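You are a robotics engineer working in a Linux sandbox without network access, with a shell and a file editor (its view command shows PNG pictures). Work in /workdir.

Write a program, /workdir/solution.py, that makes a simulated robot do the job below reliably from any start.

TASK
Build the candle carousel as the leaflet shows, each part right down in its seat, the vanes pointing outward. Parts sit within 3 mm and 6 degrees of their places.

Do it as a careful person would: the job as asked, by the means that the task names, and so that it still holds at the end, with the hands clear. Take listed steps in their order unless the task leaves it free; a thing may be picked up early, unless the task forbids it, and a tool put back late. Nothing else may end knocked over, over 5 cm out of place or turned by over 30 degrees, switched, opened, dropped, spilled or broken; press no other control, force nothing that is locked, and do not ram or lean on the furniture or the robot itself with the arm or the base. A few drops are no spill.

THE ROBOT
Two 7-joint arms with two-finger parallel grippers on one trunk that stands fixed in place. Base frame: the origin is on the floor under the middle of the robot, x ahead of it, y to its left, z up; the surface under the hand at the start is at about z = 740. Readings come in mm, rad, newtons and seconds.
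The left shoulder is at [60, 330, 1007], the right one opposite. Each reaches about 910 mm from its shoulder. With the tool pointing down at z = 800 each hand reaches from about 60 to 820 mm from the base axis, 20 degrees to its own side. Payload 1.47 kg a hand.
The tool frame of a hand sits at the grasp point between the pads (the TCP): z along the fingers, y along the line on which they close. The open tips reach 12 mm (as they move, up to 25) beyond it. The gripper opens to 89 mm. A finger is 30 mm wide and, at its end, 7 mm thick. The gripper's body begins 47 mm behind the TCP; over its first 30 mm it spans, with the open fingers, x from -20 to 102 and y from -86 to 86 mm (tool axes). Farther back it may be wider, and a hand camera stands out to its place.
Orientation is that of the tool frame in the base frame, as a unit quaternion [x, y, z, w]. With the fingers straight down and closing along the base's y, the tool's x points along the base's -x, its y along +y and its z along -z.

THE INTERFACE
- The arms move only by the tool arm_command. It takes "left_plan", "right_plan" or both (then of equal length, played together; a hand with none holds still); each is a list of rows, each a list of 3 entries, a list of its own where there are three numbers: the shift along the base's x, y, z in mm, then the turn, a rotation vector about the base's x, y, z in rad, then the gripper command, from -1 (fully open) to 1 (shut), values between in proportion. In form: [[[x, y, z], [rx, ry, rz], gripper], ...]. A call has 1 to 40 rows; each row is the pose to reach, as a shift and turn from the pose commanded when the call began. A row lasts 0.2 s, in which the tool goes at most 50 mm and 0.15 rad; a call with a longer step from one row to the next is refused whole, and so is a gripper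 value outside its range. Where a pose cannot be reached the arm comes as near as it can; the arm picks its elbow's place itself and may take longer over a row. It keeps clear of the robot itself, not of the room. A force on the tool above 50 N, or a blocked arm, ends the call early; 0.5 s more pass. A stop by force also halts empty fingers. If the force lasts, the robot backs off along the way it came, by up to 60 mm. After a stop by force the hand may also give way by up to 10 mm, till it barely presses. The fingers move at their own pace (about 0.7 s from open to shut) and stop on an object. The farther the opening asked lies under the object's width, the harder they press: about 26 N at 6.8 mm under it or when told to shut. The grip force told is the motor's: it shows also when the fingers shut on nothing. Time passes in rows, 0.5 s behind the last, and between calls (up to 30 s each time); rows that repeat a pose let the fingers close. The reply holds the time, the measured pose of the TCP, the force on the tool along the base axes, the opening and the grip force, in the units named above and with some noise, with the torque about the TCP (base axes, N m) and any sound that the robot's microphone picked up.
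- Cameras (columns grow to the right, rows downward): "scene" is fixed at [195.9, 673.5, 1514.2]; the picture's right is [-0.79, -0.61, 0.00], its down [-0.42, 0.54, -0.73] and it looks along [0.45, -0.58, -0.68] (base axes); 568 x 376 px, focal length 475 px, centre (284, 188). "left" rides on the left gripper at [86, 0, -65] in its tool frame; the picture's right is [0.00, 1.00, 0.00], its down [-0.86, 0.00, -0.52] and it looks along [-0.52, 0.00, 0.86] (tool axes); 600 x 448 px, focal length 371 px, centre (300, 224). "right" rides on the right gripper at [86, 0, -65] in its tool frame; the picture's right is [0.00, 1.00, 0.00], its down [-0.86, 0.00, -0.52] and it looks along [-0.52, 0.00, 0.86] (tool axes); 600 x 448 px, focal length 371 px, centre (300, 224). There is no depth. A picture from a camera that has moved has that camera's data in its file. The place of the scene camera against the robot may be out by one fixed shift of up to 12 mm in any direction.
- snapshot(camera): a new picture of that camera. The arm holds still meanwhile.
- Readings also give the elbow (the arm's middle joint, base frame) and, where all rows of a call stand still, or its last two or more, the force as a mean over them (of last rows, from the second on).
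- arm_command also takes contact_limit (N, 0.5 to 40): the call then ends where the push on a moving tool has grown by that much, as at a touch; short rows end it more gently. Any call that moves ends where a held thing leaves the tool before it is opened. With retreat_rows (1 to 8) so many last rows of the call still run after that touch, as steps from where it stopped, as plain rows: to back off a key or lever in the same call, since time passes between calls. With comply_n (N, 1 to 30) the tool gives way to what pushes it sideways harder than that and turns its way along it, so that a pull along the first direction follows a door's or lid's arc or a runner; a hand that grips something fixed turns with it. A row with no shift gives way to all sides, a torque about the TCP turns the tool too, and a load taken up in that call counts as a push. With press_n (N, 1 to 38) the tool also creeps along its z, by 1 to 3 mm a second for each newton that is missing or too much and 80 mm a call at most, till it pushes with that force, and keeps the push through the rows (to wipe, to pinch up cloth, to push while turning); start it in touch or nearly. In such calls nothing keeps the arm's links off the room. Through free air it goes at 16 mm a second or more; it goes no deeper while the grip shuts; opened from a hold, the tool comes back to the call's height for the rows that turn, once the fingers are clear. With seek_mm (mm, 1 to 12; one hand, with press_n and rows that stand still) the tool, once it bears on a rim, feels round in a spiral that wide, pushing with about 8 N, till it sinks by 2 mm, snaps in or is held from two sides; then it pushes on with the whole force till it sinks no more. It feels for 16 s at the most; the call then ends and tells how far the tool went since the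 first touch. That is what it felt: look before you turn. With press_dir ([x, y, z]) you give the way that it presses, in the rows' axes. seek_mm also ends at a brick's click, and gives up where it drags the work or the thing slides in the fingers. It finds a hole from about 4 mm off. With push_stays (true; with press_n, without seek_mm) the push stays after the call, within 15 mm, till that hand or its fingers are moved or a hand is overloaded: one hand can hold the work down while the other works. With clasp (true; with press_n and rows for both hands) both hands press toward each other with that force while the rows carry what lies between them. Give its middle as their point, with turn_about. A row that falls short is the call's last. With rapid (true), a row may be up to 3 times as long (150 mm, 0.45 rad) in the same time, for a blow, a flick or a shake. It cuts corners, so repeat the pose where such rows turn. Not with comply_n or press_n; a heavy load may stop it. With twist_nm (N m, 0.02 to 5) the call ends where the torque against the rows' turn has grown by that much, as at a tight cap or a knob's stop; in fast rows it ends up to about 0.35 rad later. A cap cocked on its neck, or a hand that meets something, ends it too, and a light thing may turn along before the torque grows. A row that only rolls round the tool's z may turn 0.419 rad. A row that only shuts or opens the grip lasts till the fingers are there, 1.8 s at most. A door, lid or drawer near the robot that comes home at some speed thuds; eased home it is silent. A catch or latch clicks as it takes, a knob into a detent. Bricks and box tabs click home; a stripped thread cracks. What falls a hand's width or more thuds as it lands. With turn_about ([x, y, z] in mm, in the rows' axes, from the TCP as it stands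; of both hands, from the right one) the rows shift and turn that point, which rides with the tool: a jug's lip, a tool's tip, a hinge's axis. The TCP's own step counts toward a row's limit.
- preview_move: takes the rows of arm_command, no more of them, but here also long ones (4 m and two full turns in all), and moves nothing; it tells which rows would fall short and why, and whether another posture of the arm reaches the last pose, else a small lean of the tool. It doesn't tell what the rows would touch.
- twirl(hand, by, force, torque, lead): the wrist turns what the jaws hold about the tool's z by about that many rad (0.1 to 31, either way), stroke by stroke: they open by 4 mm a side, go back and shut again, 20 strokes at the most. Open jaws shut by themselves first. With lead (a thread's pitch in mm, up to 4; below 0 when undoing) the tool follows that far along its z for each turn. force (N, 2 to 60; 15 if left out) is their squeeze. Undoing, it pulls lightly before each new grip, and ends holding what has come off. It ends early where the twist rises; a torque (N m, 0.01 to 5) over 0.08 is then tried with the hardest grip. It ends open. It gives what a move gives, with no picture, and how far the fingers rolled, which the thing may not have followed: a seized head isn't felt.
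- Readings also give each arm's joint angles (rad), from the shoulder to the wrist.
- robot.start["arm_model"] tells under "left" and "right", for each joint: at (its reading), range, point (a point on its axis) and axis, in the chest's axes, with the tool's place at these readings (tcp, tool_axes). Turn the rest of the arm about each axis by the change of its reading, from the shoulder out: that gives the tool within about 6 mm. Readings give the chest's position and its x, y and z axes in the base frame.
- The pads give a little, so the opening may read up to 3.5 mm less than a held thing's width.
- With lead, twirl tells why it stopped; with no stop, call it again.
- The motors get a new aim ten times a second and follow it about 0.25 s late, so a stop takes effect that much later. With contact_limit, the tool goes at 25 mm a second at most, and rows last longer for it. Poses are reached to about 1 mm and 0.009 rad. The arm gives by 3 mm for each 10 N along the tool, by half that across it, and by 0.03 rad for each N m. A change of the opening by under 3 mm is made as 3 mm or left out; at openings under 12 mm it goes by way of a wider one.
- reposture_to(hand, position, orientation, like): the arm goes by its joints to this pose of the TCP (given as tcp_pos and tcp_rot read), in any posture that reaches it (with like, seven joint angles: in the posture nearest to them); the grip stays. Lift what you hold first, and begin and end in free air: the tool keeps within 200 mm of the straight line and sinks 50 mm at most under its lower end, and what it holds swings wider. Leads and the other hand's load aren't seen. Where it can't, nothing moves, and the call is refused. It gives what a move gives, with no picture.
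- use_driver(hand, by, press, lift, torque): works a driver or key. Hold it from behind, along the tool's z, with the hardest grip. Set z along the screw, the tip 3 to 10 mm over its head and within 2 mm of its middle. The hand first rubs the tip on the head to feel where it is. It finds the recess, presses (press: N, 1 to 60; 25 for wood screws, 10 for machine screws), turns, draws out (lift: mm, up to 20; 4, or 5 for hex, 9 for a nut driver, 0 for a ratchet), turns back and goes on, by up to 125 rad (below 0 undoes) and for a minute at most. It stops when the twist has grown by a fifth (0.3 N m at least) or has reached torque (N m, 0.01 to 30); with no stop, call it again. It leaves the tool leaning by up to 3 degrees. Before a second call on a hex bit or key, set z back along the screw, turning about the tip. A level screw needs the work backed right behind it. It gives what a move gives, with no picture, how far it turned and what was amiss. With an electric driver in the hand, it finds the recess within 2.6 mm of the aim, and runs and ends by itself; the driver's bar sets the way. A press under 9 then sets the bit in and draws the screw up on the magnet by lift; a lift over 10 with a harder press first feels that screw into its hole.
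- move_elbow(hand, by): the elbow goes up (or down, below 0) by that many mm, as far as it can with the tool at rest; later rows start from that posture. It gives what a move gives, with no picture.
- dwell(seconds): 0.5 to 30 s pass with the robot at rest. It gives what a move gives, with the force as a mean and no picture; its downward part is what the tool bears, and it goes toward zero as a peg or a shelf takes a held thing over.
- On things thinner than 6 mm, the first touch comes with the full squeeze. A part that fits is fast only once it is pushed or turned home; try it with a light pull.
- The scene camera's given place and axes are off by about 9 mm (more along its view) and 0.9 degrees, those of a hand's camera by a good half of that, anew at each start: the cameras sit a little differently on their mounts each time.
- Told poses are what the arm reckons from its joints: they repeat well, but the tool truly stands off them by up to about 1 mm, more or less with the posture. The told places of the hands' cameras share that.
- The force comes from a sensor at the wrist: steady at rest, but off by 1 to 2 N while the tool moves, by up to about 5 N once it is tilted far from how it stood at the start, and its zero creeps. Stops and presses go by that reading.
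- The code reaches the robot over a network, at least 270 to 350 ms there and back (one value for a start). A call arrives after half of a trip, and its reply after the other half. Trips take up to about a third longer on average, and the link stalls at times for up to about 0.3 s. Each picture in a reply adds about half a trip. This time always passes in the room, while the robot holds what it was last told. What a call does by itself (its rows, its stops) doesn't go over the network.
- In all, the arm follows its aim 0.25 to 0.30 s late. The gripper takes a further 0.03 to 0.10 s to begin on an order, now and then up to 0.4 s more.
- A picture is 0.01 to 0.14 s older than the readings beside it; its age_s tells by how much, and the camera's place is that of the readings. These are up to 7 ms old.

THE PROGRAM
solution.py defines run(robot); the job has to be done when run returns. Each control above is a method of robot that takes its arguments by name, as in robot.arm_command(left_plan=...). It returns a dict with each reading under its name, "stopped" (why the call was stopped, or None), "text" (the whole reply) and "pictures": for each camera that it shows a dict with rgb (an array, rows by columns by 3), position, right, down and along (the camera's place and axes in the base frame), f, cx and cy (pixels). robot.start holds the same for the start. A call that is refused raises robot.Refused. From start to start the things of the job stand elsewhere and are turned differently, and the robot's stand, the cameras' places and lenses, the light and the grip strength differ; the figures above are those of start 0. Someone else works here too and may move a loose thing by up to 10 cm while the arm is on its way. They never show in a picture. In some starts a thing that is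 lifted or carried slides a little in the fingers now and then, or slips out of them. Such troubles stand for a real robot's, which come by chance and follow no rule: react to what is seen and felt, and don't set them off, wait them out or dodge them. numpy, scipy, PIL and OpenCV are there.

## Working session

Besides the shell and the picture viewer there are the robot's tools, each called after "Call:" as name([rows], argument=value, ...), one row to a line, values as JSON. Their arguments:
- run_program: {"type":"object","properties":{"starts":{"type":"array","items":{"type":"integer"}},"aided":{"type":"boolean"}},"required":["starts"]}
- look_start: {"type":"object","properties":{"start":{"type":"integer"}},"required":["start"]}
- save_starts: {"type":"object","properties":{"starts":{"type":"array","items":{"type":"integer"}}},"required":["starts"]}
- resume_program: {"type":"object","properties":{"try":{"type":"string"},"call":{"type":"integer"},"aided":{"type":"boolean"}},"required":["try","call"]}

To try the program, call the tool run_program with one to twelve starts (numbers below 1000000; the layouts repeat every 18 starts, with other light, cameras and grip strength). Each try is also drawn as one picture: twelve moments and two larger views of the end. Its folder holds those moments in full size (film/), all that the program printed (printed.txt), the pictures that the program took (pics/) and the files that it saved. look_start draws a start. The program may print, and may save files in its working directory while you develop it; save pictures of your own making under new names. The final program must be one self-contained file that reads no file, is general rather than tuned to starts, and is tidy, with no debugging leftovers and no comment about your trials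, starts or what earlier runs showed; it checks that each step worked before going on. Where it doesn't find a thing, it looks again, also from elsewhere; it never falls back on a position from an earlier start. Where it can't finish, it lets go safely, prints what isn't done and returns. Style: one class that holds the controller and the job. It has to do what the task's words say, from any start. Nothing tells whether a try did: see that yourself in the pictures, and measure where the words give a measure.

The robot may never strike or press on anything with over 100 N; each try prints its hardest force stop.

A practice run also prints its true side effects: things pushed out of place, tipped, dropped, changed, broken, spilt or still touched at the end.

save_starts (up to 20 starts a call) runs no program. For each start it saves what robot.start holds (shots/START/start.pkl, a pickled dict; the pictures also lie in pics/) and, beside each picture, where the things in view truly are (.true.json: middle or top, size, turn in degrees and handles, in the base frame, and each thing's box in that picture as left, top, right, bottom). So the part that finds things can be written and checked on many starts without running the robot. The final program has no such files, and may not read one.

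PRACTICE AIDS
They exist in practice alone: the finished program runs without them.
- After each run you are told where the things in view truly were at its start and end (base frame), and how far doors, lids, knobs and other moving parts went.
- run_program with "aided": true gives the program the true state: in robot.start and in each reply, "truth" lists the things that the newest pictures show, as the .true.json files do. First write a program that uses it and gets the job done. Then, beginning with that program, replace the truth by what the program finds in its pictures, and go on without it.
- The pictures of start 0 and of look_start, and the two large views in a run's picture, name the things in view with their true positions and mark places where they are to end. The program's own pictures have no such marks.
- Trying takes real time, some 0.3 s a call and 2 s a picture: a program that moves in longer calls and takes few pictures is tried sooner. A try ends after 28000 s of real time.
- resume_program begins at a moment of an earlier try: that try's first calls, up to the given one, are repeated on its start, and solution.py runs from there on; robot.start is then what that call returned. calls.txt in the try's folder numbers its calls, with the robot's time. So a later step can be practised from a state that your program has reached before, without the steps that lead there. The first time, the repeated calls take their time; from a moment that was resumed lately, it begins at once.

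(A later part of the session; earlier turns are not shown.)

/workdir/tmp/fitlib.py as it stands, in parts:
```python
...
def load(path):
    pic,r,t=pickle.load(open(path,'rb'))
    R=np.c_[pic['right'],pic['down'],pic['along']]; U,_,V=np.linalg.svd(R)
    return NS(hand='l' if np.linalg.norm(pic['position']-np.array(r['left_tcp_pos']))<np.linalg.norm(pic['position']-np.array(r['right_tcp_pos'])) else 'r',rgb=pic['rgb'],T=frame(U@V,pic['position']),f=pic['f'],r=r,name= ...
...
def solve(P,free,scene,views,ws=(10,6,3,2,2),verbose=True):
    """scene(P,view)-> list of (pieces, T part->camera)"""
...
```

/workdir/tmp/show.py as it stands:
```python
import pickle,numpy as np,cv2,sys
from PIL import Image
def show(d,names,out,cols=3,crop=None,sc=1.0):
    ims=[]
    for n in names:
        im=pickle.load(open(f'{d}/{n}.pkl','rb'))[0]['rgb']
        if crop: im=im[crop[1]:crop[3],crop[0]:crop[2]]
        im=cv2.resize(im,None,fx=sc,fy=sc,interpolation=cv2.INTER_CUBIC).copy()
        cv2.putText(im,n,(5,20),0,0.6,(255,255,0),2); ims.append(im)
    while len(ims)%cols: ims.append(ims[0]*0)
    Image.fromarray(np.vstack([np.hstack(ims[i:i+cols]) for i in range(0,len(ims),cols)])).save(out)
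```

```bash
cd /workdir; python -c "
import sys; sys.path.insert(0,'tmp')
from show import show
show('runs/006_start12',['g00','g01','g02','g10','g11','g12','rb0','hub1','v2'],'tmp/a.png',sc=0.85)
"
cat > tmp/lay.py <<'E'
import json,glob,numpy as np,cv2
from PIL import Image
ims=[]
for s in range(18):
    th={}
    for f in glob.glob(f'shots/{s}/pics/*.true.json'):
        for t in json.load(open(f))['things']: th[(t['name'],tuple(t['centre']))]=t
    im=np.full((330,620,3),230,np.uint8)
    def P(x,y): return (int(310-y*0.5),int(330-(x-280)*0.5))
    for (n,c),t in th.items():
        a=np.radians(t['yaw']); R=np.array([[np.cos(a),-np.sin(a)],[np.sin(a),np.cos(a)]])
        sx,sy=t['size'][:2]
        col={'base':(120,70,40),'table':(255,255,255),'tree':(0,140,0),'pillar':(220,170,90),'beam':(200,0,0),'spindle':(200,200,0),'candle':(255,0,0),'hub':(160,0,60),'vane':(220,150,60)}
        k=[k for k in col if k in n.split()[-1]]
        cc=col[k[0]] if k else (0,0,0)
        pts=np.array([P(*(np.array(c[:2])+R@[i*sx/2,j*sy/2])) for i,j in((1,1),(1,-1),(-1,-1),(-1,1))])
        if k and k[0] in('table','hub','tree','base'): cv2.circle(im,P(*c[:2]),int(sx/4),cc,-1)
        else: cv2.fillPoly(im,[pts],cc)
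    for y in(330,-330): cv2.circle(im,P(60,y),350,(0,0,255),1)
    cv2.putText(im,str(s),(5,20),0,0.7,(0,0,0),2); cv2.rectangle(im,(0,0),(619,329),(0,0,0),1)
    ims.append(im)
Image.fromarray(np.vstack([np.hstack(ims[i:i+3]) for i in range(0,18,3)])).save('tmp/b.png')
print(set(n for n,c in th))
E
python tmp/lay.py
```

```text
{'carousel base', 'little fir tree', 'carousel candle', 'carousel turntable', 'cross beam', 'carousel vane', 'carousel pillar', 'vane hub', 'brass spindle'}
```

View /workdir/tmp/a.png

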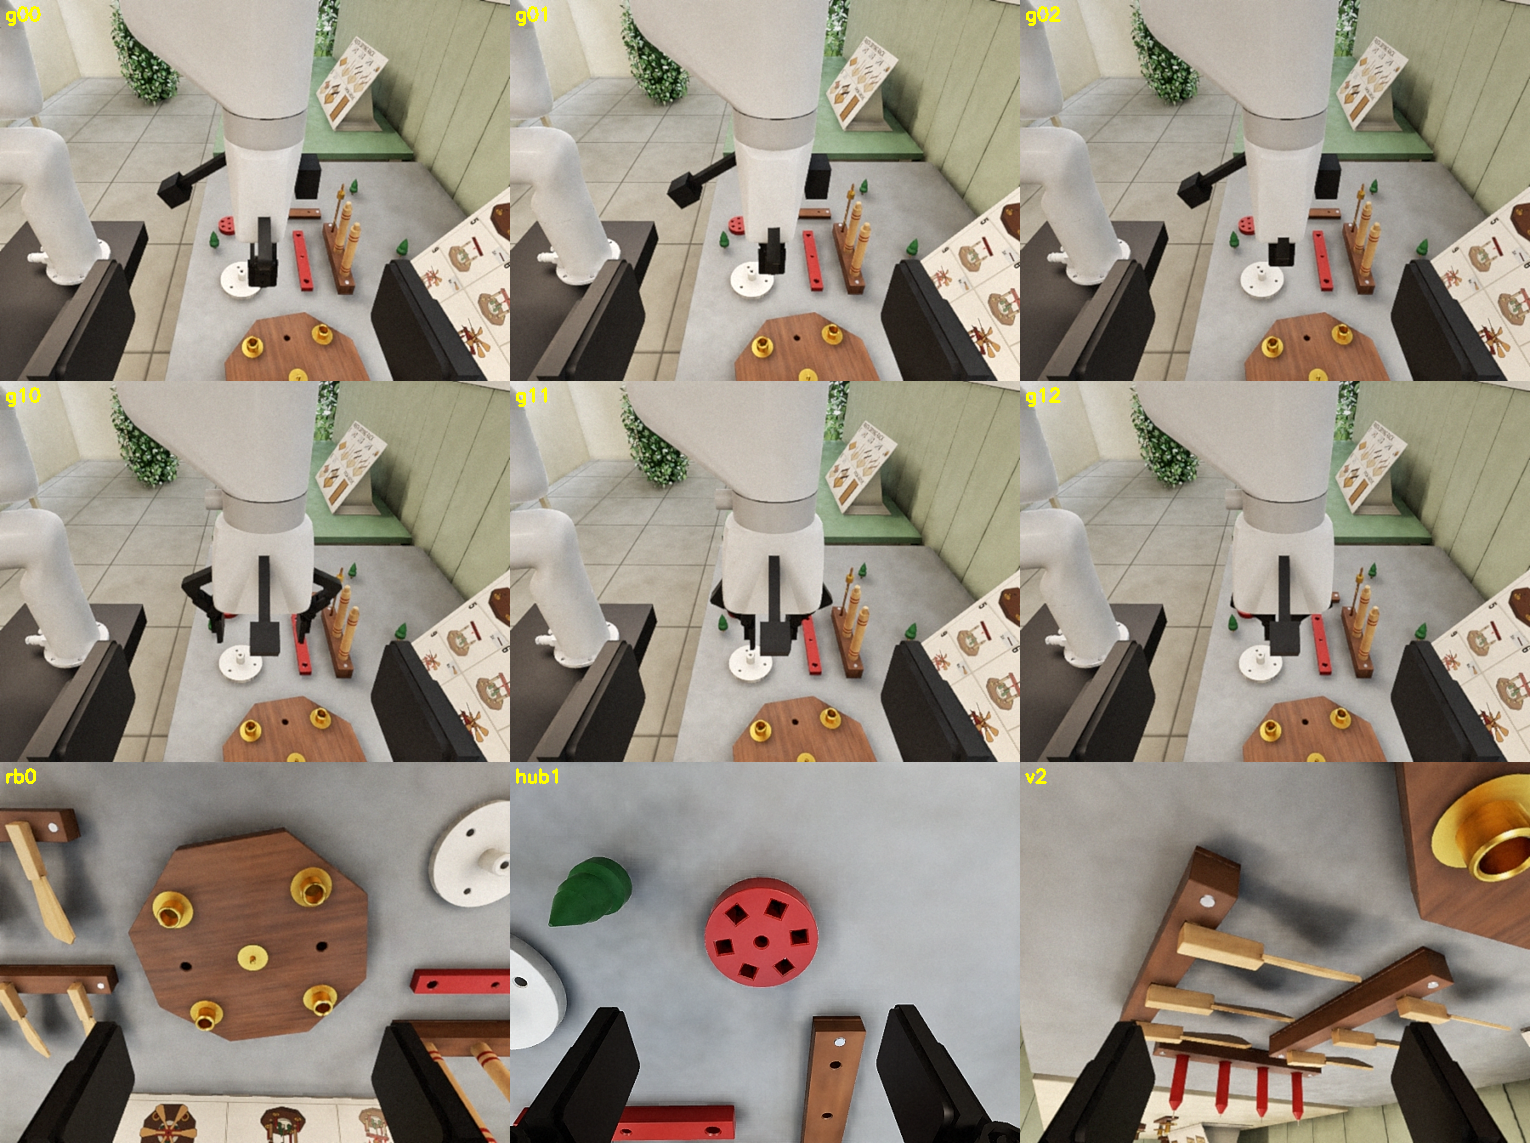

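View /workdir/tmp/b.png

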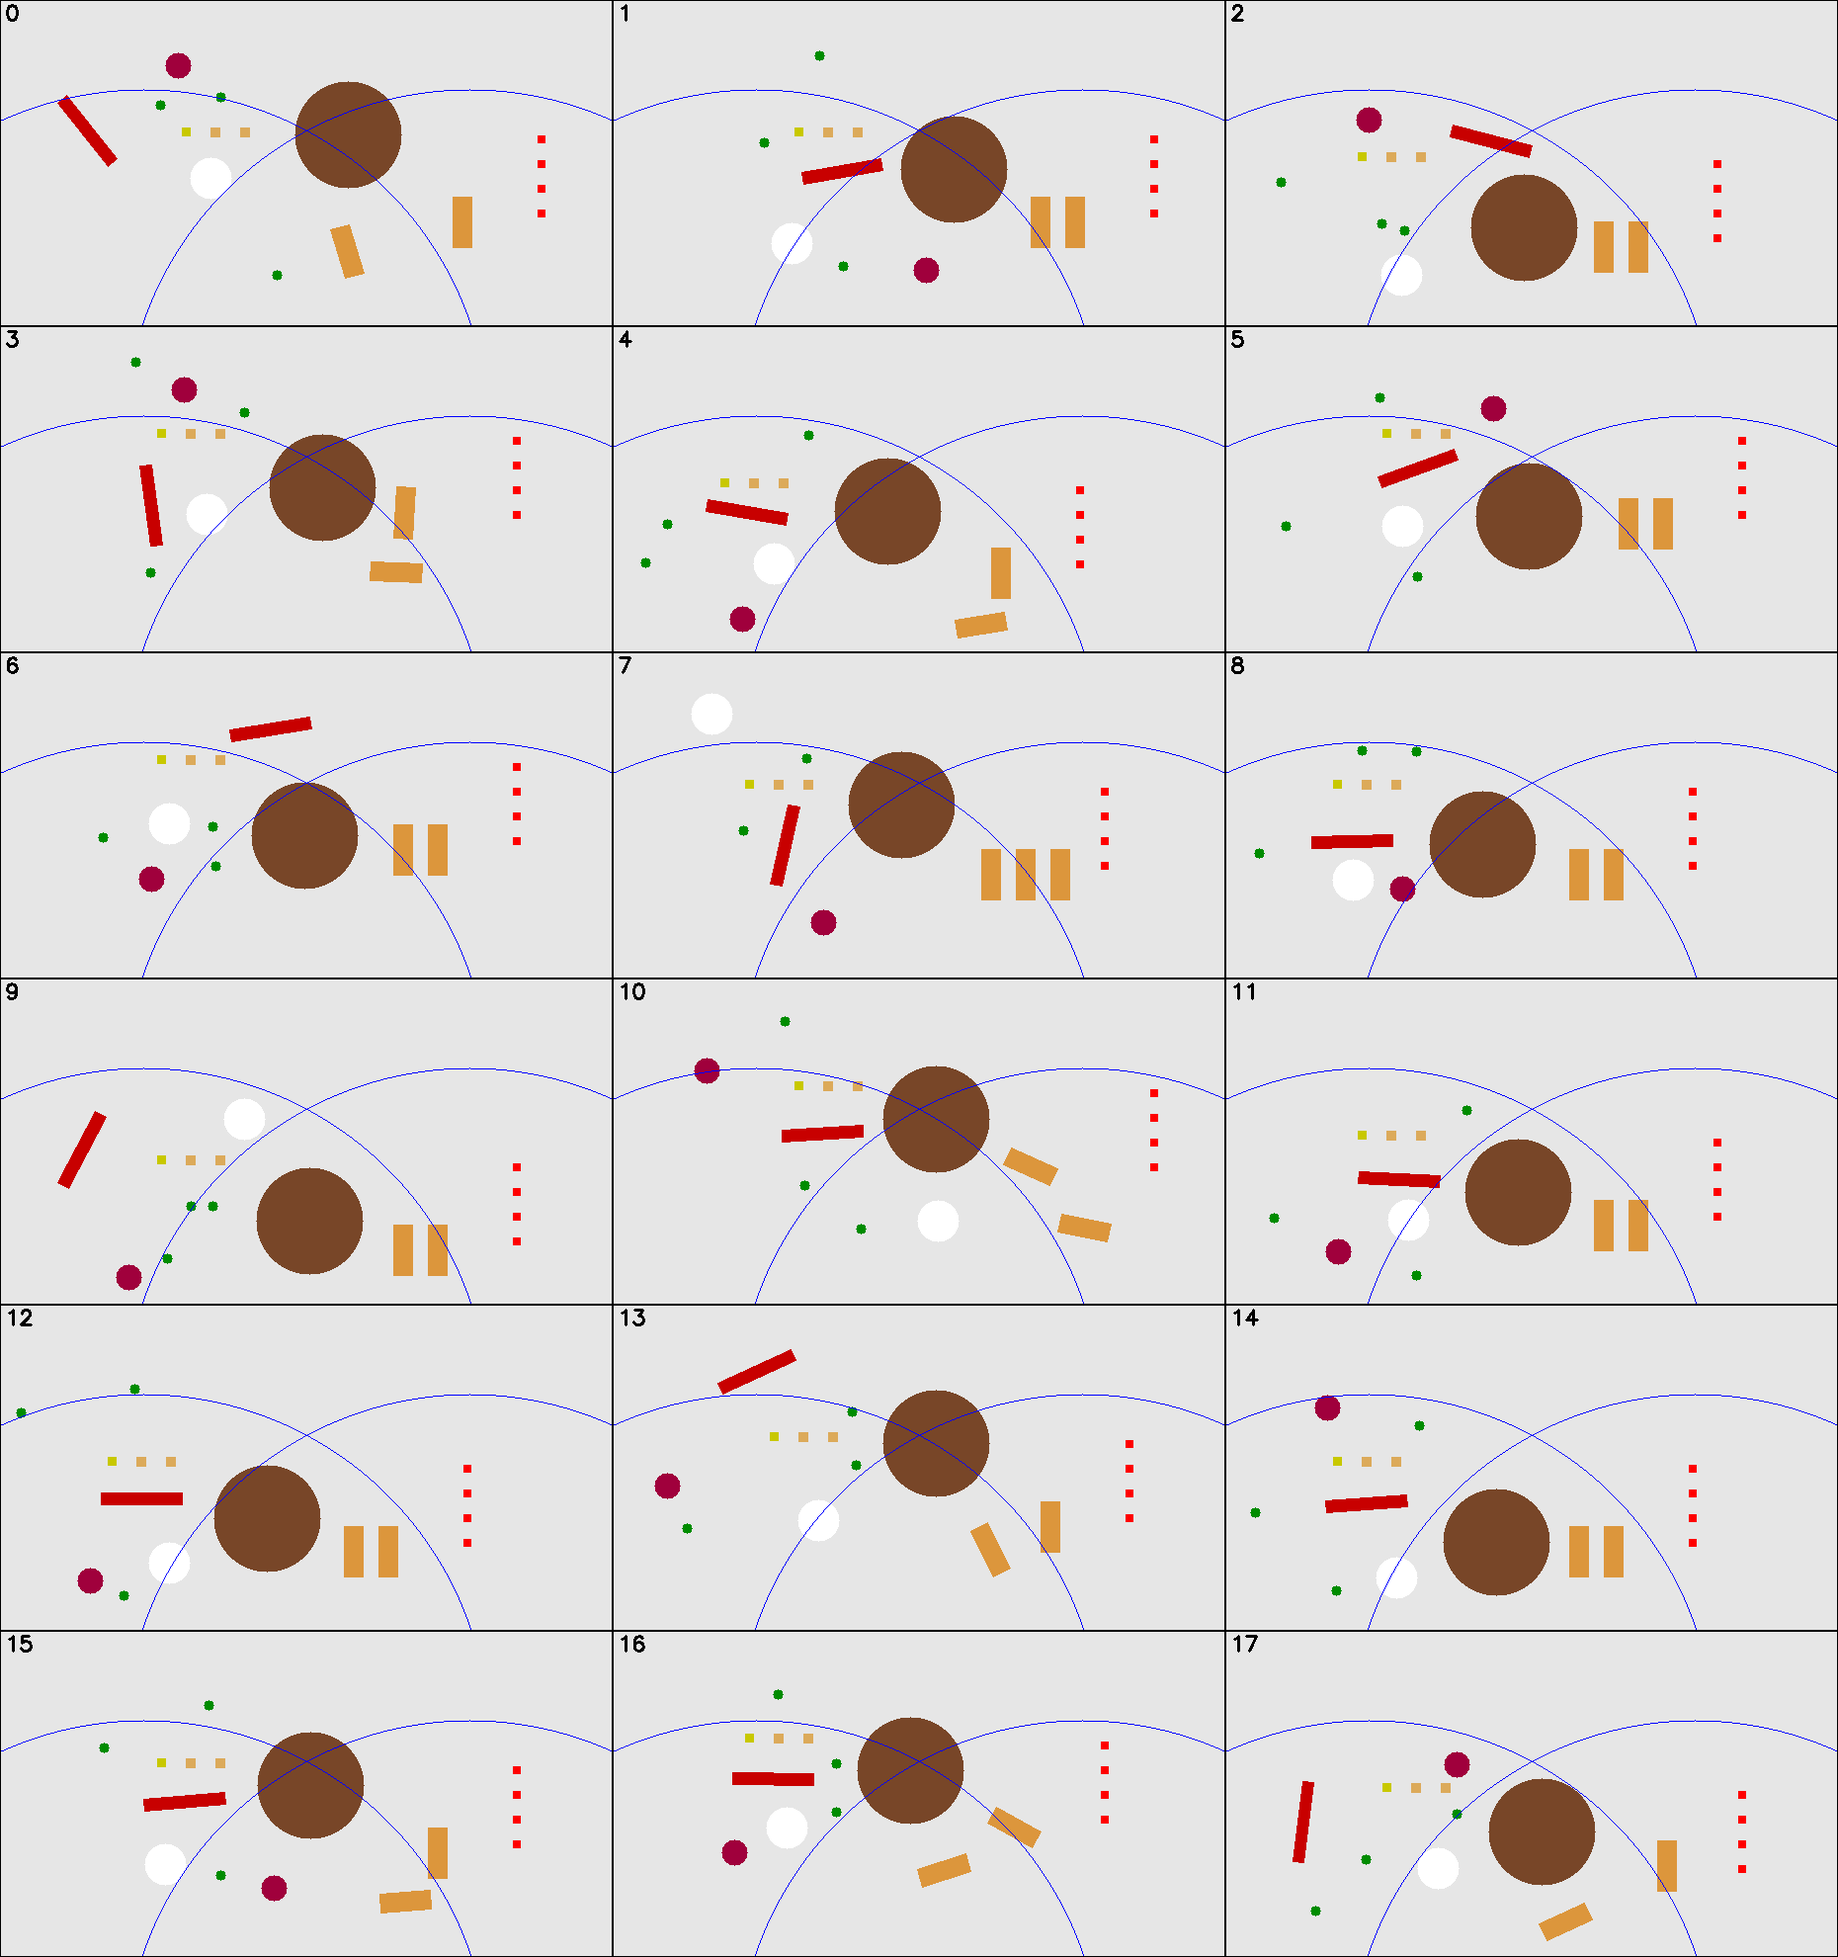

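```bash
cd /workdir; cat > src/a_geom.py <<'E'
"""Builds the candle carousel with two arms, guided by the cameras on the hands.

Lengths are in mm and poses are 4 x 4 matrices. A part's frame has z up and its origin under its middle.
"""
from itertools import product
from types import SimpleNamespace

import cv2
import numpy as np
from numpy.linalg import inv, norm
from scipy.spatial import ConvexHull
from scipy.spatial.transform import Rotation

TABLE = 740.0
SIDE = {"left": 1, "right": -1}


# ---------------------------------------------------------------- geometry

def frame(turn, at):
    """Pose(s) from rotation matrices and positions."""
    pose = np.zeros(np.shape(turn)[:-2] + (4, 4))
    pose[..., :3, :3], pose[..., :3, 3], pose[..., 3, 3] = turn, at, 1
    return pose


def shift(x=0.0, y=0.0, z=0.0):
    return frame(np.eye(3), (x, y, z))


def screw(step):
    """Pose from a shift and a rotation vector."""
    return frame(Rotation.from_rotvec(step[3:]).as_matrix(), step[:3])


def turn(axis, degrees):
    return screw(np.radians(degrees) * np.eye(6)["xyz".index(axis) + 3])


def gap(start, end):
    """Shift and rotation vector that lead from one pose to another, in the outer axes."""
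    relative = end[..., :3, :3] @ np.swapaxes(start[..., :3, :3], -1, -2)
    return np.concatenate([end[..., :3, 3] - start[..., :3, 3], Rotation.from_matrix(relative).as_rotvec()], -1)


def apply(pose, points):
    return points @ np.swapaxes(pose[..., :3, :3], -1, -2) + pose[..., None, :3, 3]


DOWN = turn("y", 180)
E
cat > tmp/kin0.py <<'E'
def read_arm(model, chest):
    return SimpleNamespace(
        at=np.array(model["at"]), limits=np.array(model["range"]).T, points=apply(chest, np.array(model["point"])),
        axes=np.array(model["axis"]) @ chest[:3, :3].T / norm(model["axis"], axis=1)[:, None],
        tool=chest @ frame(Rotation.from_matrix(np.transpose(model["tool_axes"])).as_matrix(), model["tcp"]))


def forward(arm, angles):
    """Tool poses, joint axes and joint points for rows of joint angles."""
    pose, axes, points = np.eye(4)[None].repeat(len(angles), 0), [], []
    for axis, point, angle in zip(arm.axes, arm.points, (angles - arm.at).T):
        axes.append(pose[:, :3, :3] @ axis)
        points.append(pose[:, :3, :3] @ point + pose[:, :3, 3])
        rotation = Rotation.from_rotvec(angle[:, None] * axis).as_matrix()
        pose = pose @ frame(rotation, point - rotation @ point)
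    return pose @ arm.tool, np.stack(axes, 1), np.stack(points, 1)


def inverse(arm, side, poses, seeds=None):
    """Joint angles that reach the poses with the elbow up (or near the seeds), and whether they do."""
    if seeds is None:
        out = (poses @ shift(z=-250))[:, :2, 3] - arm.points[0, :2]
        bearing = -side * np.arctan2(out[:, 1], out[:, 0])
        seeds = np.tile([0, 0.3, 0, 1.6, 0, 1.2, 0], (len(poses), 1))
        seeds[:, 0] = bearing
        seeds[:, 1] = (norm(out, axis=1) - 420) / 350
        seeds[:, 3] = 2.0 - seeds[:, 1]
        reached, axes, _ = forward(arm, seeds)
        relative = Rotation.from_matrix(np.swapaxes(reached[:, :3, :3], 1, 2) @ poses[:, :3, :3]).as_quat(canonical=True)
        seeds[:, 6] = 2 * np.arctan2(relative[:, 2], relative[:, 3]) * np.sign(axes[0, 6] @ reached[0, :3, 2])
    low, high = arm.limits[0] + 0.2, arm.limits[1] - 0.2
    low[3] = 0.62
    angles = np.clip(seeds, low, high)
    for _ in range(25):
        reached, axes, points = forward(arm, angles)
        error = gap(reached, poses) / [300, 300, 300, 1, 1, 1]
        jac = np.concatenate([np.cross(axes, reached[:, None, :3, 3] - points) / 300, axes], 2)
        free = np.ones_like(angles)
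        for _ in range(2):
            j = jac * free[..., None]
            step = (j @ np.linalg.solve(np.swapaxes(j, 1, 2) @ j + 0.002 * np.eye(6), error[..., None]))[..., 0]
            free = ~((angles >= high) & (step > 0) | (angles <= low) & (step < 0)) * free
        angles = np.clip(angles + step * 0.4 / np.maximum(0.4, abs(step).max(1, keepdims=True)), low, high)
    return angles, norm(error, axis=1) < 0.003
E
cat > tmp/e1.py <<'E'
def run(robot):
    import time
    np.set_printoptions(precision=2,suppress=True,linewidth=200)
    st=robot.start
    chest=frame(np.transpose(st['chest axes']),st['chest position'])
    arms={h:read_arm(st['arm_model'][h],chest) for h in SIDE}
    S=SimpleNamespace(last=st,g={'left':-1,'right':-1})
    def pose(h): return frame(Rotation.from_quat(S.last[h+'_tcp_rot']).as_matrix(),S.last[h+'_tcp_pos'])
    def q(h): return np.array(S.last[h+'_joint angles'])
    def rows(h,Ts,**kw):
        for i in range(0,len(Ts),40):
            T0=pose(h); d=[gap(T0,T) for T in Ts[i:i+40]]
            S.last=robot.arm_command(**{h+'_plan':[[x[:3].tolist(),x[3:].tolist(),S.g[h]] for x in d]},**kw)
            if S.last['stopped']: print(S.last['stopped'])
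    def line(h,T,v=30,**kw):
        T0=pose(h); d=gap(T0,T); n=int(max(norm(d[:3])/v,norm(d[3:])/.12))+1
        rows(h,[frame(screw(d*k/n)[:3,:3]@T0[:3,:3],T0[:3,3]+d[:3]*k/n) for k in range(1,n+1)],**kw)
    def rep(h,T):
        a,ok=inverse(arms[h],SIDE[h],T[None]); t0=S.last['time']; r0=time.time()
        try:
            S.last=robot.reposture_to(hand=h,position=T[:3,3].tolist(),orientation=Rotation.from_matrix(T[:3,:3]).as_quat().tolist(),like=a[0].tolist())
            print('REP',ok,a[0],'got',q(h),'dt %.1f real %.1f'%(S.last['time']-t0,time.time()-r0),gap(T,pose(h))[:3],S.last['stopped'])
        except robot.Refused as e: print('refused',a,ok,e)
    def jmove(h,T):
        a,ok=inverse(arms[h],SIDE[h],T[None]); q0=q(h); t0=S.last['time']; r0=time.time()
        P=forward(arms[h],q0+np.linspace(0,1,200)[:,None]*(a[0]-q0))[0]
        d=gap(P[:-1],P[1:]); c=np.r_[0,np.cumsum(np.maximum(norm(d[:,:3],axis=1)/40,norm(d[:,3:],axis=1)/.12))]
        idx=np.searchsorted(c,np.linspace(0,c[-1],int(c[-1])+2)[1:]-1e-9)
        Ts=list(P[idx]); Ts[-1]=T
        for i in range(0,len(Ts),20): rows(h,Ts[i:i+20])
        print('JMV',ok,a[0],'got',q(h),'dt %.1f real %.1f'%(S.last['time']-t0,time.time()-r0),gap(T,pose(h))[:3],'elbow',S.last[h+'_elbow'])
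    def P(x,y,z,yaw,p=0): return shift(x,y,z)@turn('z',yaw)@DOWN@turn('y',p)
    rep('left',P(300,450,1100,60))
    seq=[P(450,-250,1050,-30),P(560,-385,1000,0),P(620,-80,1050,-160,20),P(400,-450,1000,-260),P(650,-100,1050,-90),P(450,-200,1000,10,-20),P(700,-150,1050,-170,45),P(420,-300,1050,0)]
    for f in (rep,jmove):
        for T in seq:
            f('right',T); line('right',shift(z=-70)@T); a=q('right'); line('right',T); print('    down',a,'up',q('right'))
    print(S.last['text'])
    b=[t for t in st['truth'] if 'base' in t['name']][0]; print(b)
    B=shift(*b['centre'][:2],740)@turn('z',b['yaw'])
    cups=apply(B,np.array([[60.1*i,60.1*j,0] for i in(1,-1) for j in(1,-1)])); c=cups[np.argmin(norm(cups[:,:2]-[60,-330],axis=1))]
    S.g['right']=0.1
    jmove('right',P(c[0],c[1],950,-60)); line('right',P(c[0],c[1],768+25,-60),contact_limit=5)
    S.g['right']=1; rows('right',[pose('right')]*4); print(S.last['right_opening'])
    for k in range(2):
        line('right',shift(-35,0,0)@pose('right'),v=4); print(S.last['right_ft_force'],S.last['right_moment'])
    S.g['right']=0.1; rows('right',[pose('right')]*4); line('right',shift(z=200)@pose('right'))
E
cat src/a_geom.py tmp/kin0.py tmp/e1.py > solution.py
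```

```text
(no output)
```

Call:
run_program(starts=[18], aided=true)

```text
start 18: the program ran to its end; ended at 165 s after 62 calls; force stops 0; side effects: none; picture: runs/008_start18/film.png
truly, at the start (base frame, mm): carousel base middle [667.0, -84.0, 760.0], turned 82.0 degrees; carousel turntable middle [580.0, 193.0, 756.0], turned -100.0 degrees; little fir tree middle [383.0, 59.0, 768.0], turned -62.0 degrees; little fir tree middle [743.0, 173.0, 768.0], turned 177.0 degrees; carousel pillar middle [673.0, 185.0, 830.0], turned -90.0 degrees; carousel pillar middle [673.0, 125.0, 830.0], turned -90.0 degrees; cross beam middle [675.0, 443.0, 747.0], turned -141.0 degrees; brass spindle middle [674.0, 243.0, 826.0], turned -90.0 degrees; carousel candle middle [508.0, -475.0, 778.0], turned -90.0 degrees; carousel candle middle [558.0, -475.0, 778.0], turned -90.0 degrees; carousel candle middle [608.0, -475.0, 778.0], turned -90.0 degrees; carousel candle middle [658.0, -475.0, 778.0], turned -90.0 degrees; vane hub middle [807.0, 260.0, 748.0], turned -130.0 degrees; carousel vane middle [431.0, -83.0, 747.0], turned -163.0 degrees; carousel vane middle [490.0, -315.0, 762.0], turned 0.0 degrees; carousel vane middle [490.0, -385.0, 762.0], turned 0.0 degrees
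truly, at the end (base frame, mm): carousel base middle [602.0, -89.0, 760.0], turned 79.0 degrees; carousel turntable middle [580.0, 193.0, 756.0], turned -100.0 degrees; little fir tree middle [383.0, 59.0, 768.0], turned -62.0 degrees; little fir tree middle [743.0, 173.0, 768.0], turned 177.0 degrees; carousel pillar middle [673.0, 185.0, 830.0], turned -90.0 degrees; carousel pillar middle [673.0, 125.0, 830.0], turned -90.0 degrees; cross beam middle [675.0, 443.0, 747.0], turned -141.0 degrees; brass spindle middle [674.0, 243.0, 826.0], turned -90.0 degrees; carousel candle middle [508.0, -475.0, 778.0], turned -90.0 degrees; carousel candle middle [558.0, -475.0, 778.0], turned -90.0 degrees; carousel candle middle [608.0, -475.0, 778.0], turned -90.0 degrees; carousel candle middle [658.0, -475.0, 778.0], turned -90.0 degrees; vane hub middle [807.0, 260.0, 748.0], turned -130.0 degrees; carousel vane middle [431.0, -83.0, 747.0], turned -163.0 degrees; carousel vane middle [490.0, -315.0, 762.0], turned 0.0 degrees; carousel vane middle [490.0, -385.0, 762.0], turned 0.0 degrees
3  0.92  0.09]
JMV [ True] [-0.34 -0.39  0.    2.33 -0.    1.2   1.06] got [ 0.06 -0.42 -0.34  2.33 -0.14  1.21  1.18] dt 4.0 real 2.0 [0.6 0.7 0. ] elbow [-12.9, -351.9, 1295.0]
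    down [ 0.05 -0.35 -0.37  2.48 -0.14  1.    1.18] up [ 0.04 -0.41 -0.33  2.33 -0.14  1.21  1.18]
JMV [ True] [ 0.37  0.64 -0.    0.91  0.    1.6  -1.2 ] got [ 0.37  0.63  0.01  0.92 -0.01  1.58 -1.19] dt 6.9 real 4.0 [0.  0.4 0.5] elbow [261.0, -251.8, 1213.0]
    down [ 0.36  0.59  0.02  1.19 -0.01  1.36 -1.2 ] up [ 0.36  0.64  0.02  0.91 -0.01  1.59 -1.19]
JMV [ True] [ 0.55 -0.47 -0.19  2.5  -0.22  0.77 -2.82] got [ 0.36 -0.47 -0.01  2.51 -0.1   0.76 -2.91] dt 3.9 real 2.1 [-0.5  0.2 -0.2] elbow [-19.0, -360.0, 1291.8]
    down [ 0.35 -0.36 -0.01  2.63 -0.13  0.53 -2.88] up [ 0.38 -0.46 -0.03  2.5  -0.11  0.76 -2.9 ]
JMV [ True] [ 0.33  0.18 -0.06  1.94 -0.24  0.25  0.31] got [ 0.12  0.19  0.15  1.93 -0.37  0.25  0.41] dt 7.6 real 4.3 [0.1 0.7 0.5] elbow [163.8, -309.1, 1285.0]
    down [ 0.2   0.28  0.03  2.   -0.53  0.09  0.57] up [ 0.11  0.19  0.17  1.93 -0.34  0.26  0.38]
JMV [ True] [ 0.72 -0.47 -0.51  2.19 -0.23  1.38 -2.84] got [ 0.2  -0.4  -0.1   2.2  -0.04  1.34 -3.03] dt 7.3 real 4.3 [ 0.3 -0.1 -0.1] elbow [-4.9, -348.0, 1297.1]
    down [ 0.2  -0.38 -0.11  2.37 -0.04  1.15 -3.01] up [ 0.21 -0.4  -0.11  2.19 -0.04  1.35 -3.02]
time: 142.5
left_tcp_pos: [300.7, 449.7, 1100.1]
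left_tcp_rot: [-0.499, 0.866, 0.0, 0.001]
left_ft_force: [-0.2, 0.1, 0.1]
left_moment: [-0.01, -0.04, -0.01]
left_opening: 88.7
left_grip_force: 0.1
left_joint angles: [-0.401, -0.702, -0.037, 2.258, -0.026, 1.583, -2.525]
left_elbow: [-77.9, 274.0, 1264.9]
right_tcp_pos: [420.1, -299.5, 1049.9]
right_tcp_rot: [0.0, 1.0, 0.001, -0.001]
right_ft_force: [0.1, 0.0, -0.3]
right_moment: [0.0, 0.01, 0.0]
right_opening: 88.7
right_grip_force: 0.1
right_joint angles: [0.215, -0.401, -0.108, 2.194, -0.042, 1.349, -3.018]
right_elbow: [-3.9, -350.1, 1297.0]
right joints allow a turn about the tool's z of: [6.283, 0.0]
chest position: [-0.0, -0.1, 1007.0]
chest axes: [[1.0, 0.0, 0.0], [0.0, 1.0, 0.0], [0.0, 0.0, 1.0]]
{'name': 'carousel base', 'centre': [667.0, -84.0, 760.0], 'size': [216.0, 216.0, 40.0], 'yaw': 82.0, 'tilt': 0, 'foot_top_z': [740.0, 780.0]}
JMV [ True] [ 0.35  0.36 -0.    1.62 -0.    1.16 -1.75] got [ 0.32  0.36  0.04  1.62 -0.02  1.17 -1.74] dt 2.9 real 1.7 [-0.72 -0.25 -0.5 ] elbow [204.9, -280.1, 1262.0]
19.2
[3.6, -0.4, -0.4] [0.0, -0.1, -0.17]
[3.4, -0.5, -0.4] [0.07, -0.17, -0.16]
```

```bash
cd /workdir; head -24 runs/008_start18/printed.txt | cut -c1-230
```

```text
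REP [ True] [-0.46 -0.7   0.    2.26  0.    1.58 -2.56] got [-0.41 -0.7  -0.04  2.26 -0.02  1.58 -2.53] dt 2.8 real 2.1 [0.2 0.2 0.1] None
REP [ True] [ 0.2  -0.27  0.    2.09 -0.    1.33 -2.42] got [ 0.16 -0.28  0.04  2.09  0.01  1.33 -2.42] dt 6.8 real 5.0 [-0.5  0.   0. ] None
    down [ 0.17 -0.25  0.04  2.26  0.01  1.13 -2.43] up [ 0.17 -0.28  0.03  2.09  0.01  1.33 -2.42]
REP [ True] [ 1.02  0.24 -1.23  1.83  0.24  1.24  2.85] got [ 0.98  0.21 -1.19  1.83  0.21  1.23  2.87] dt 7.0 real 5.4 [0.  0.3 0.1] None
    down [ 0.94  0.32 -1.15  1.97  0.33  1.06  2.79] up [ 0.99  0.23 -1.21  1.83  0.23  1.24  2.87]
REP [ True] [ 0.44  0.19 -0.01  1.68 -0.03  0.92  0.09] got [ 0.47  0.19 -0.05  1.68 -0.02  0.92  0.09] dt 4.2 real 2.9 [ 0.   0.3 -0.1] None
    down [ 0.47  0.23 -0.04  1.83 -0.03  0.73  0.09] up [ 0.46  0.19 -0.04  1.69 -0.02  0.92  0.09]
REP [ True] [-0.34 -0.39  0.    2.33 -0.    1.2   1.06] got [-0.33 -0.39 -0.    2.33 -0.    1.2   1.06] dt 3.0 real 2.3 [0.7 1.  0.2] None
    down [-0.33 -0.32 -0.01  2.48 -0.01  0.99  1.06] up [-0.33 -0.39 -0.01  2.33  0.    1.2   1.06]
REP [ True] [ 0.37  0.64 -0.    0.91  0.    1.6  -1.2 ] got [ 0.36  0.65  0.02  0.89 -0.02  1.6  -1.2 ] dt 3.6 real 2.7 [ 0.1  0.7 -0.1] None
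    down [ 0.35  0.58  0.03  1.2  -0.01  1.36 -1.19] up [ 0.35  0.64  0.04  0.92 -0.02  1.59 -1.19]
REP [ True] [ 0.55 -0.47 -0.19  2.5  -0.22  0.77 -2.82] got [ 0.56 -0.47 -0.2   2.5  -0.23  0.77 -2.81] dt 2.9 real 2.3 [ 0.1 -0.4  0.1] None
    down [ 0.55 -0.37 -0.22  2.63 -0.26  0.55 -2.79] up [ 0.57 -0.47 -0.21  2.5  -0.23  0.77 -2.81]
REP [ True] [ 0.33  0.18 -0.06  1.94 -0.24  0.25  0.31] got [ 0.4   0.18 -0.13  1.94 -0.21  0.24  0.29] dt 4.6 real 3.3 [0.3 0.4 0.6] None
    down [ 0.37  0.28 -0.13  2.02 -0.35  0.07  0.42] up [ 0.3   0.19 -0.04  1.93 -0.24  0.25  0.31]
REP [ True] [ 0.72 -0.47 -0.51  2.19 -0.23  1.38 -2.84] got [ 0.7  -0.47 -0.5   2.19 -0.22  1.37 -2.85] dt 4.7 real 3.3 [ 0.  -0.4  0.3] None
    down [ 0.69 -0.44 -0.53  2.37 -0.24  1.17 -2.85] up [ 0.7  -0.47 -0.49  2.19 -0.22  1.38 -2.85]
JMV [ True] [ 0.2  -0.27  0.    2.09 -0.    1.33 -2.42] got [ 0.65 -0.3  -0.39  2.09 -0.12  1.33 -2.31] dt 1.9 real 1.4 [0.6 0.1 0. ] elbow [39.0, -370.8, 1301.0]
    down [ 0.64 -0.27 -0.4   2.26 -0.12  1.13 -2.32] up [ 0.64 -0.29 -0.38  2.08 -0.11  1.34 -2.31]
JMV [ True] [ 1.02  0.24 -1.23  1.83  0.24  1.24  2.85] got [ 0.3   0.1  -0.43  1.84  0.04  1.21  3.  ] dt 12.6 real 8.3 [-0.1  0.3 -0.4] elbow [139.2, -328.0, 1294.1]
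    down [ 0.4   0.17 -0.53  1.97  0.1   1.03  2.96] up [ 0.4   0.1  -0.53  1.83  0.06  1.22  2.99]
JMV [ True] [ 0.44  0.19 -0.01  1.68 -0.03  0.92  0.09] got [ 0.46  0.2  -0.04  1.67 -0.02  0.93  0.09] dt 7.9 real 4.6 [-0.7  0.2  0.5] elbow [158.0, -283.0, 1284.0]
    down [ 0.46  0.23 -0.04  1.83 -0.03  0.72  0.1 ] up [ 0.46  0.19 -0.03  1.68 -0.03  0.92  0.09]
JMV [ True] [-0.34 -0.39  0.    2.33 -0.    1.2   1.06] got [ 0.06 -0.42 -0.34  2.33 -0.14  1.21  1.18] dt 4.0 real 2.0 [0.6 0.7 0. ] elbow [-12.9, -351.9, 1295.0]
```

```bash
cd /workdir; cat > tmp/e2.py <<'E'
def run(robot):
    import time,pickle
    np.set_printoptions(precision=2,suppress=True,linewidth=200)
    st=robot.start
    chest=frame(np.transpose(st['chest axes']),st['chest position'])
    arms={h:read_arm(st['arm_model'][h],chest) for h in SIDE}
    S=SimpleNamespace(last=st,g={'left':-1,'right':-1}); views=[]
    def pose(h): return frame(Rotation.from_quat(S.last[h+'_tcp_rot']).as_matrix(),S.last[h+'_tcp_pos'])
    def q(h): return np.array(S.last[h+'_joint angles'])
    def rows(h,Ts,**kw):
        for i in range(0,len(Ts),40):
            T0=pose(h); d=[gap(T0,T) for T in Ts[i:i+40]]
            S.last=robot.arm_command(**{h+'_plan':[[x[:3].tolist(),x[3:].tolist(),S.g[h]] for x in d]},**kw)
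            if S.last['stopped']: print(S.last['stopped'])
    def jmove(h,T):
        a,ok=inverse(arms[h],SIDE[h],T[None]); q0=q(h)
        P=forward(arms[h],q0+np.linspace(0,1,200)[:,None]*(a[0]-q0))[0]
        d=gap(P[:-1],P[1:]); c=np.r_[0,np.cumsum(np.maximum(norm(d[:,:3],axis=1)/42,norm(d[:,3:],axis=1)/.125))]
        idx=np.searchsorted(c,np.linspace(0,c[-1],int(c[-1])+2)[1:]-1e-9)
        Ts=list(P[idx]); Ts[-1]=T
        if P[:,2,3].min()<950: print('low',P[:,2,3].min())
        for i in range(0,len(Ts),20): rows(h,Ts[i:i+20]+[Ts[-1]]*(i+20>=len(Ts)))
    def P(x,y,z,yaw,p=0): return shift(x,y,z)@turn('z',yaw)@DOWN@turn('y',p)
    def snap(h,tag):
        r=robot.snapshot(camera=h); views.append((h,tag,r['pictures'][h],{k:v for k,v in S.last.items() if k not in('pictures','arm_model')},r.get('truth')))
    b=[t for t in st['truth'] if 'base' in t['name']][0]; B=np.array([*b['centre'][:2],762])
    print([st[h+'_tcp_pos'] for h in SIDE])
    jmove('right',P(330,-450,1100,-180,20))
    for h,s in SIDE.items():
        for x,y,yaw in((430,420,180),(640,420,180),(640,150,170),(430,150,170)):
            S.g[h]=-1; jmove(h,P(x,s*y,1060,s*yaw,31)); snap(h,'survey')
        phi=np.degrees(np.arctan2(B[1]-s*330,B[0]-60))
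        for spin,g in((45,0.6),(135,0.2),(255,0.75)):
            C=[]
            for p in(0,10,20,30,40):
                R=P(0,0,0,phi+s*spin,p); d=R[:3,:3]@[-.39,0,.92]
                C.append(frame(R[:3,:3],B-310*d-R[:3,:3]@[86,0,-65]))
            a,ok=inverse(arms[h],s,np.array(C))
            if not ok.any(): print('none',h,spin); continue
            S.g[h]=g; jmove(h,C[np.argmax(ok)]); snap(h,'base')
        S.g[h]=-1; jmove(h,P(330,s*450,1100,s*180,20))
    pickle.dump((views,{k:v for k,v in st.items() if k!='pictures'}),open('views.pkl','wb'))
E
cat src/a_geom.py tmp/kin0.py tmp/e2.py > solution.py
```

```text
(no output)
```

Call:
run_program(starts=[36,39,49], aided=true)

```text
start 36: the program ran to its end; ended at 63 s after 30 calls; force stops 0; side effects: none; picture: runs/009_start36/film.png
truly, at the start (base frame, mm): carousel base middle [667.0, -84.0, 760.0], turned 82.0 degrees; carousel turntable middle [580.0, 193.0, 756.0], turned -100.0 degrees; little fir tree middle [383.0, 59.0, 768.0], turned -62.0 degrees; little fir tree middle [728.0, 295.0, 768.0], turned 70.0 degrees; little fir tree middle [743.0, 173.0, 768.0], turned 177.0 degrees; carousel pillar middle [673.0, 185.0, 830.0], turned -90.0 degrees; carousel pillar middle [673.0, 125.0, 830.0], turned -90.0 degrees; cross beam middle [675.0, 443.0, 747.0], turned -141.0 degrees; brass spindle middle [674.0, 243.0, 826.0], turned -90.0 degrees; carousel candle middle [508.0, -475.0, 778.0], turned -90.0 degrees; carousel candle middle [558.0, -475.0, 778.0], turned -90.0 degrees; carousel candle middle [608.0, -475.0, 778.0], turned -90.0 degrees; carousel candle middle [658.0, -475.0, 778.0], turned -90.0 degrees; vane hub middle [807.0, 260.0, 748.0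], turned -130.0 degrees; carousel vane middle [431.0, -83.0, 747.0], turned -163.0 degrees; carousel vane middle [490.0, -315.0, 762.0], turned 0.0 degrees
truly, at the end (base frame, mm): carousel base middle [667.0, -84.0, 760.0], turned 82.0 degrees; carousel turntable middle [580.0, 193.0, 756.0], turned -100.0 degrees; little fir tree middle [383.0, 59.0, 768.0], turned -62.0 degrees; little fir tree middle [728.0, 295.0, 768.0], turned 70.0 degrees; little fir tree middle [743.0, 173.0, 768.0], turned 177.0 degrees; carousel pillar middle [673.0, 185.0, 830.0], turned -90.0 degrees; carousel pillar middle [673.0, 125.0, 830.0], turned -90.0 degrees; cross beam middle [675.0, 443.0, 747.0], turned -141.0 degrees; brass spindle middle [674.0, 243.0, 826.0], turned -90.0 degrees; carousel candle middle [508.0, -475.0, 778.0], turned -90.0 degrees; carousel candle middle [558.0, -475.0, 778.0], turned -90.0 degrees; carousel candle middle [608.0, -475.0, 778.0], turned -90.0 degrees; carousel candle middle [658.0, -475.0, 778.0], turned -90.0 degrees; vane hub middle [807.0, 260.0, 748.0], turned -130.0 degrees; carousel vane middle [431.0, -83.0, 747.0], turned -163.0 degrees; carousel vane middle [490.0, -315.0, 762.0], turned 0.0 degrees
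[[391.8, 554.3, 1097.2], [399.4, -233.4, 1089.5]]
none left 45
none left 255

start 39: the program ran to its end; ended at 75 s after 35 calls; force stops 0; side effects: none; picture: runs/009_start39/film.png
truly, at the start (base frame, mm): carousel base middle [614.0, -33.0, 760.0], turned -82.0 degrees; carousel turntable middle [559.0, 201.0, 756.0], turned 144.0 degrees; little fir tree middle [442.0, 316.0, 768.0], turned 1.0 degrees; little fir tree middle [766.0, 126.0, 768.0], turned 125.0 degrees; little fir tree middle [868.0, 346.0, 768.0], turned 6.0 degrees; carousel pillar middle [723.0, 235.0, 830.0], turned -90.0 degrees; carousel pillar middle [723.0, 175.0, 830.0], turned -90.0 degrees; cross beam middle [577.0, 314.0, 747.0], turned -172.0 degrees; brass spindle middle [724.0, 293.0, 826.0], turned -90.0 degrees; carousel candle middle [558.0, -425.0, 778.0], turned -90.0 degrees; carousel candle middle [608.0, -425.0, 778.0], turned -90.0 degrees; carousel candle middle [658.0, -425.0, 778.0], turned -90.0 degrees; carousel candle middle [708.0, -425.0, 778.0], turned -90.0 degrees; vane hub middle [811.0, 248.0, 748.0], turned -166.0 degrees; carousel vane middle [442.0, -182.0, 747.0], turned -93.0 degrees; carousel vane middle [562.0, -199.0, 747.0], turned -3.0 degrees
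truly, at the end (base frame, mm): carousel base middle [614.0, -33.0, 760.0], turned -82.0 degrees; carousel turntable middle [559.0, 201.0, 756.0], turned 144.0 degrees; little fir tree middle [442.0, 316.0, 768.0], turned 1.0 degrees; little fir tree middle [766.0, 126.0, 768.0], turned 125.0 degrees; little fir tree middle [868.0, 346.0, 768.0], turned 6.0 degrees; carousel pillar middle [723.0, 235.0, 830.0], turned -90.0 degrees; carousel pillar middle [723.0, 175.0, 830.0], turned -90.0 degrees; cross beam middle [577.0, 314.0, 747.0], turned -172.0 degrees; brass spindle middle [724.0, 293.0, 826.0], turned -90.0 degrees; carousel candle middle [558.0, -425.0, 778.0], turned -90.0 degrees; carousel candle middle [608.0, -425.0, 778.0], turned -90.0 degrees; carousel candle middle [658.0, -425.0, 778.0], turned -90.0 degrees; carousel candle middle [708.0, -425.0, 778.0], turned -90.0 degrees; vane hub middle [811.0, 248.0, 748.0], turned -166.0 degrees; carousel vane middle [442.0, -182.0, 747.0], turned -93.0 degrees; carousel vane middle [562.0, -199.0, 747.0], turned -3.0 degrees
[[423.3, 186.1, 1016.7], [339.5, -617.1, 1095.8]]

start 49: the program ran to its end; ended at 77 s after 35 calls; force stops 0; side effects: none; picture: runs/009_start49/film.png
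truly, at the start (base frame, mm): carousel base middle [660.0, -35.0, 760.0], turned -84.0 degrees; carousel turntable middle [503.0, 203.0, 756.0], turned -50.0 degrees; little fir tree middle [724.0, 136.0, 768.0], turned -63.0 degrees; little fir tree middle [615.0, 127.0, 768.0], turned -9.0 degrees; little fir tree middle [488.0, 470.0, 768.0], turned -134.0 degrees; carousel pillar middle [673.0, 235.0, 830.0], turned -90.0 degrees; carousel pillar middle [673.0, 175.0, 830.0], turned -90.0 degrees; cross beam middle [804.0, 328.0, 747.0], turned 115.0 degrees; brass spindle middle [674.0, 293.0, 826.0], turned -90.0 degrees; carousel candle middle [508.0, -425.0, 778.0], turned -90.0 degrees; carousel candle middle [558.0, -425.0, 778.0], turned -90.0 degrees; carousel candle middle [608.0, -425.0, 778.0], turned -90.0 degrees; carousel candle middle [658.0, -425.0, 778.0], turned -90.0 degrees; vane hub middle [574.0, 510.0, 748.0], turned 9.0 degrees; carousel vane middle [444.0, -145.0, 747.0], turned 27.0 degrees; carousel vane middle [490.0, -265.0, 762.0], turned 0.0 degrees
truly, at the end (base frame, mm): carousel base middle [660.0, -35.0, 760.0], turned -84.0 degrees; carousel turntable middle [503.0, 203.0, 756.0], turned -50.0 degrees; little fir tree middle [724.0, 136.0, 768.0], turned -63.0 degrees; little fir tree middle [615.0, 127.0, 768.0], turned -9.0 degrees; little fir tree middle [488.0, 470.0, 768.0], turned -134.0 degrees; carousel pillar middle [673.0, 235.0, 830.0], turned -90.0 degrees; carousel pillar middle [673.0, 175.0, 830.0], turned -90.0 degrees; cross beam middle [804.0, 328.0, 747.0], turned 115.0 degrees; brass spindle middle [674.0, 293.0, 826.0], turned -90.0 degrees; carousel candle middle [508.0, -425.0, 778.0], turned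 -90.0 degrees; carousel candle middle [558.0, -425.0, 778.0], turned -90.0 degrees; carousel candle middle [608.0, -425.0, 778.0], turned -90.0 degrees; carousel candle middle [658.0, -425.0, 778.0], turned -90.0 degrees; vane hub middle [574.0, 510.0, 748.0], turned 9.0 degrees; carousel vane middle [444.0, -145.0, 747.0], turned 27.0 degrees; carousel vane middle [490.0, -265.0, 762.0], turned 0.0 degrees
[[374.7, 113.0, 1101.3], [343.4, -188.6, 1112.8]]
```

```bash
cd /workdir; ls runs
```

```text
002_start1
003_start0
004_start0
005_start17
006_start12
007_start12
008_start18
009_start36
009_start39
009_start49
```

```bash
cd /workdir; cat > tmp/sv.py <<'E'
import pickle,sys,numpy as np,cv2
from PIL import Image
def mont(ims,out,cols=4,sc=1.0):
    ims=[cv2.resize(im,None,fx=sc,fy=sc,interpolation=cv2.INTER_AREA if sc<1 else cv2.INTER_CUBIC) for im in ims]
    while len(ims)%cols: ims.append(ims[0]*0)
    Image.fromarray(np.vstack([np.hstack(ims[i:i+cols]) for i in range(0,len(ims),cols)])).save(out)
if __name__=='__main__':
    v,st=pickle.load(open(sys.argv[1]+'/views.pkl','rb'))
    mont([x[2]['rgb'] for x in v],'tmp/a.png',4,0.75)
E
python tmp/sv.py runs/009_start39
```

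```text
(no output)
```

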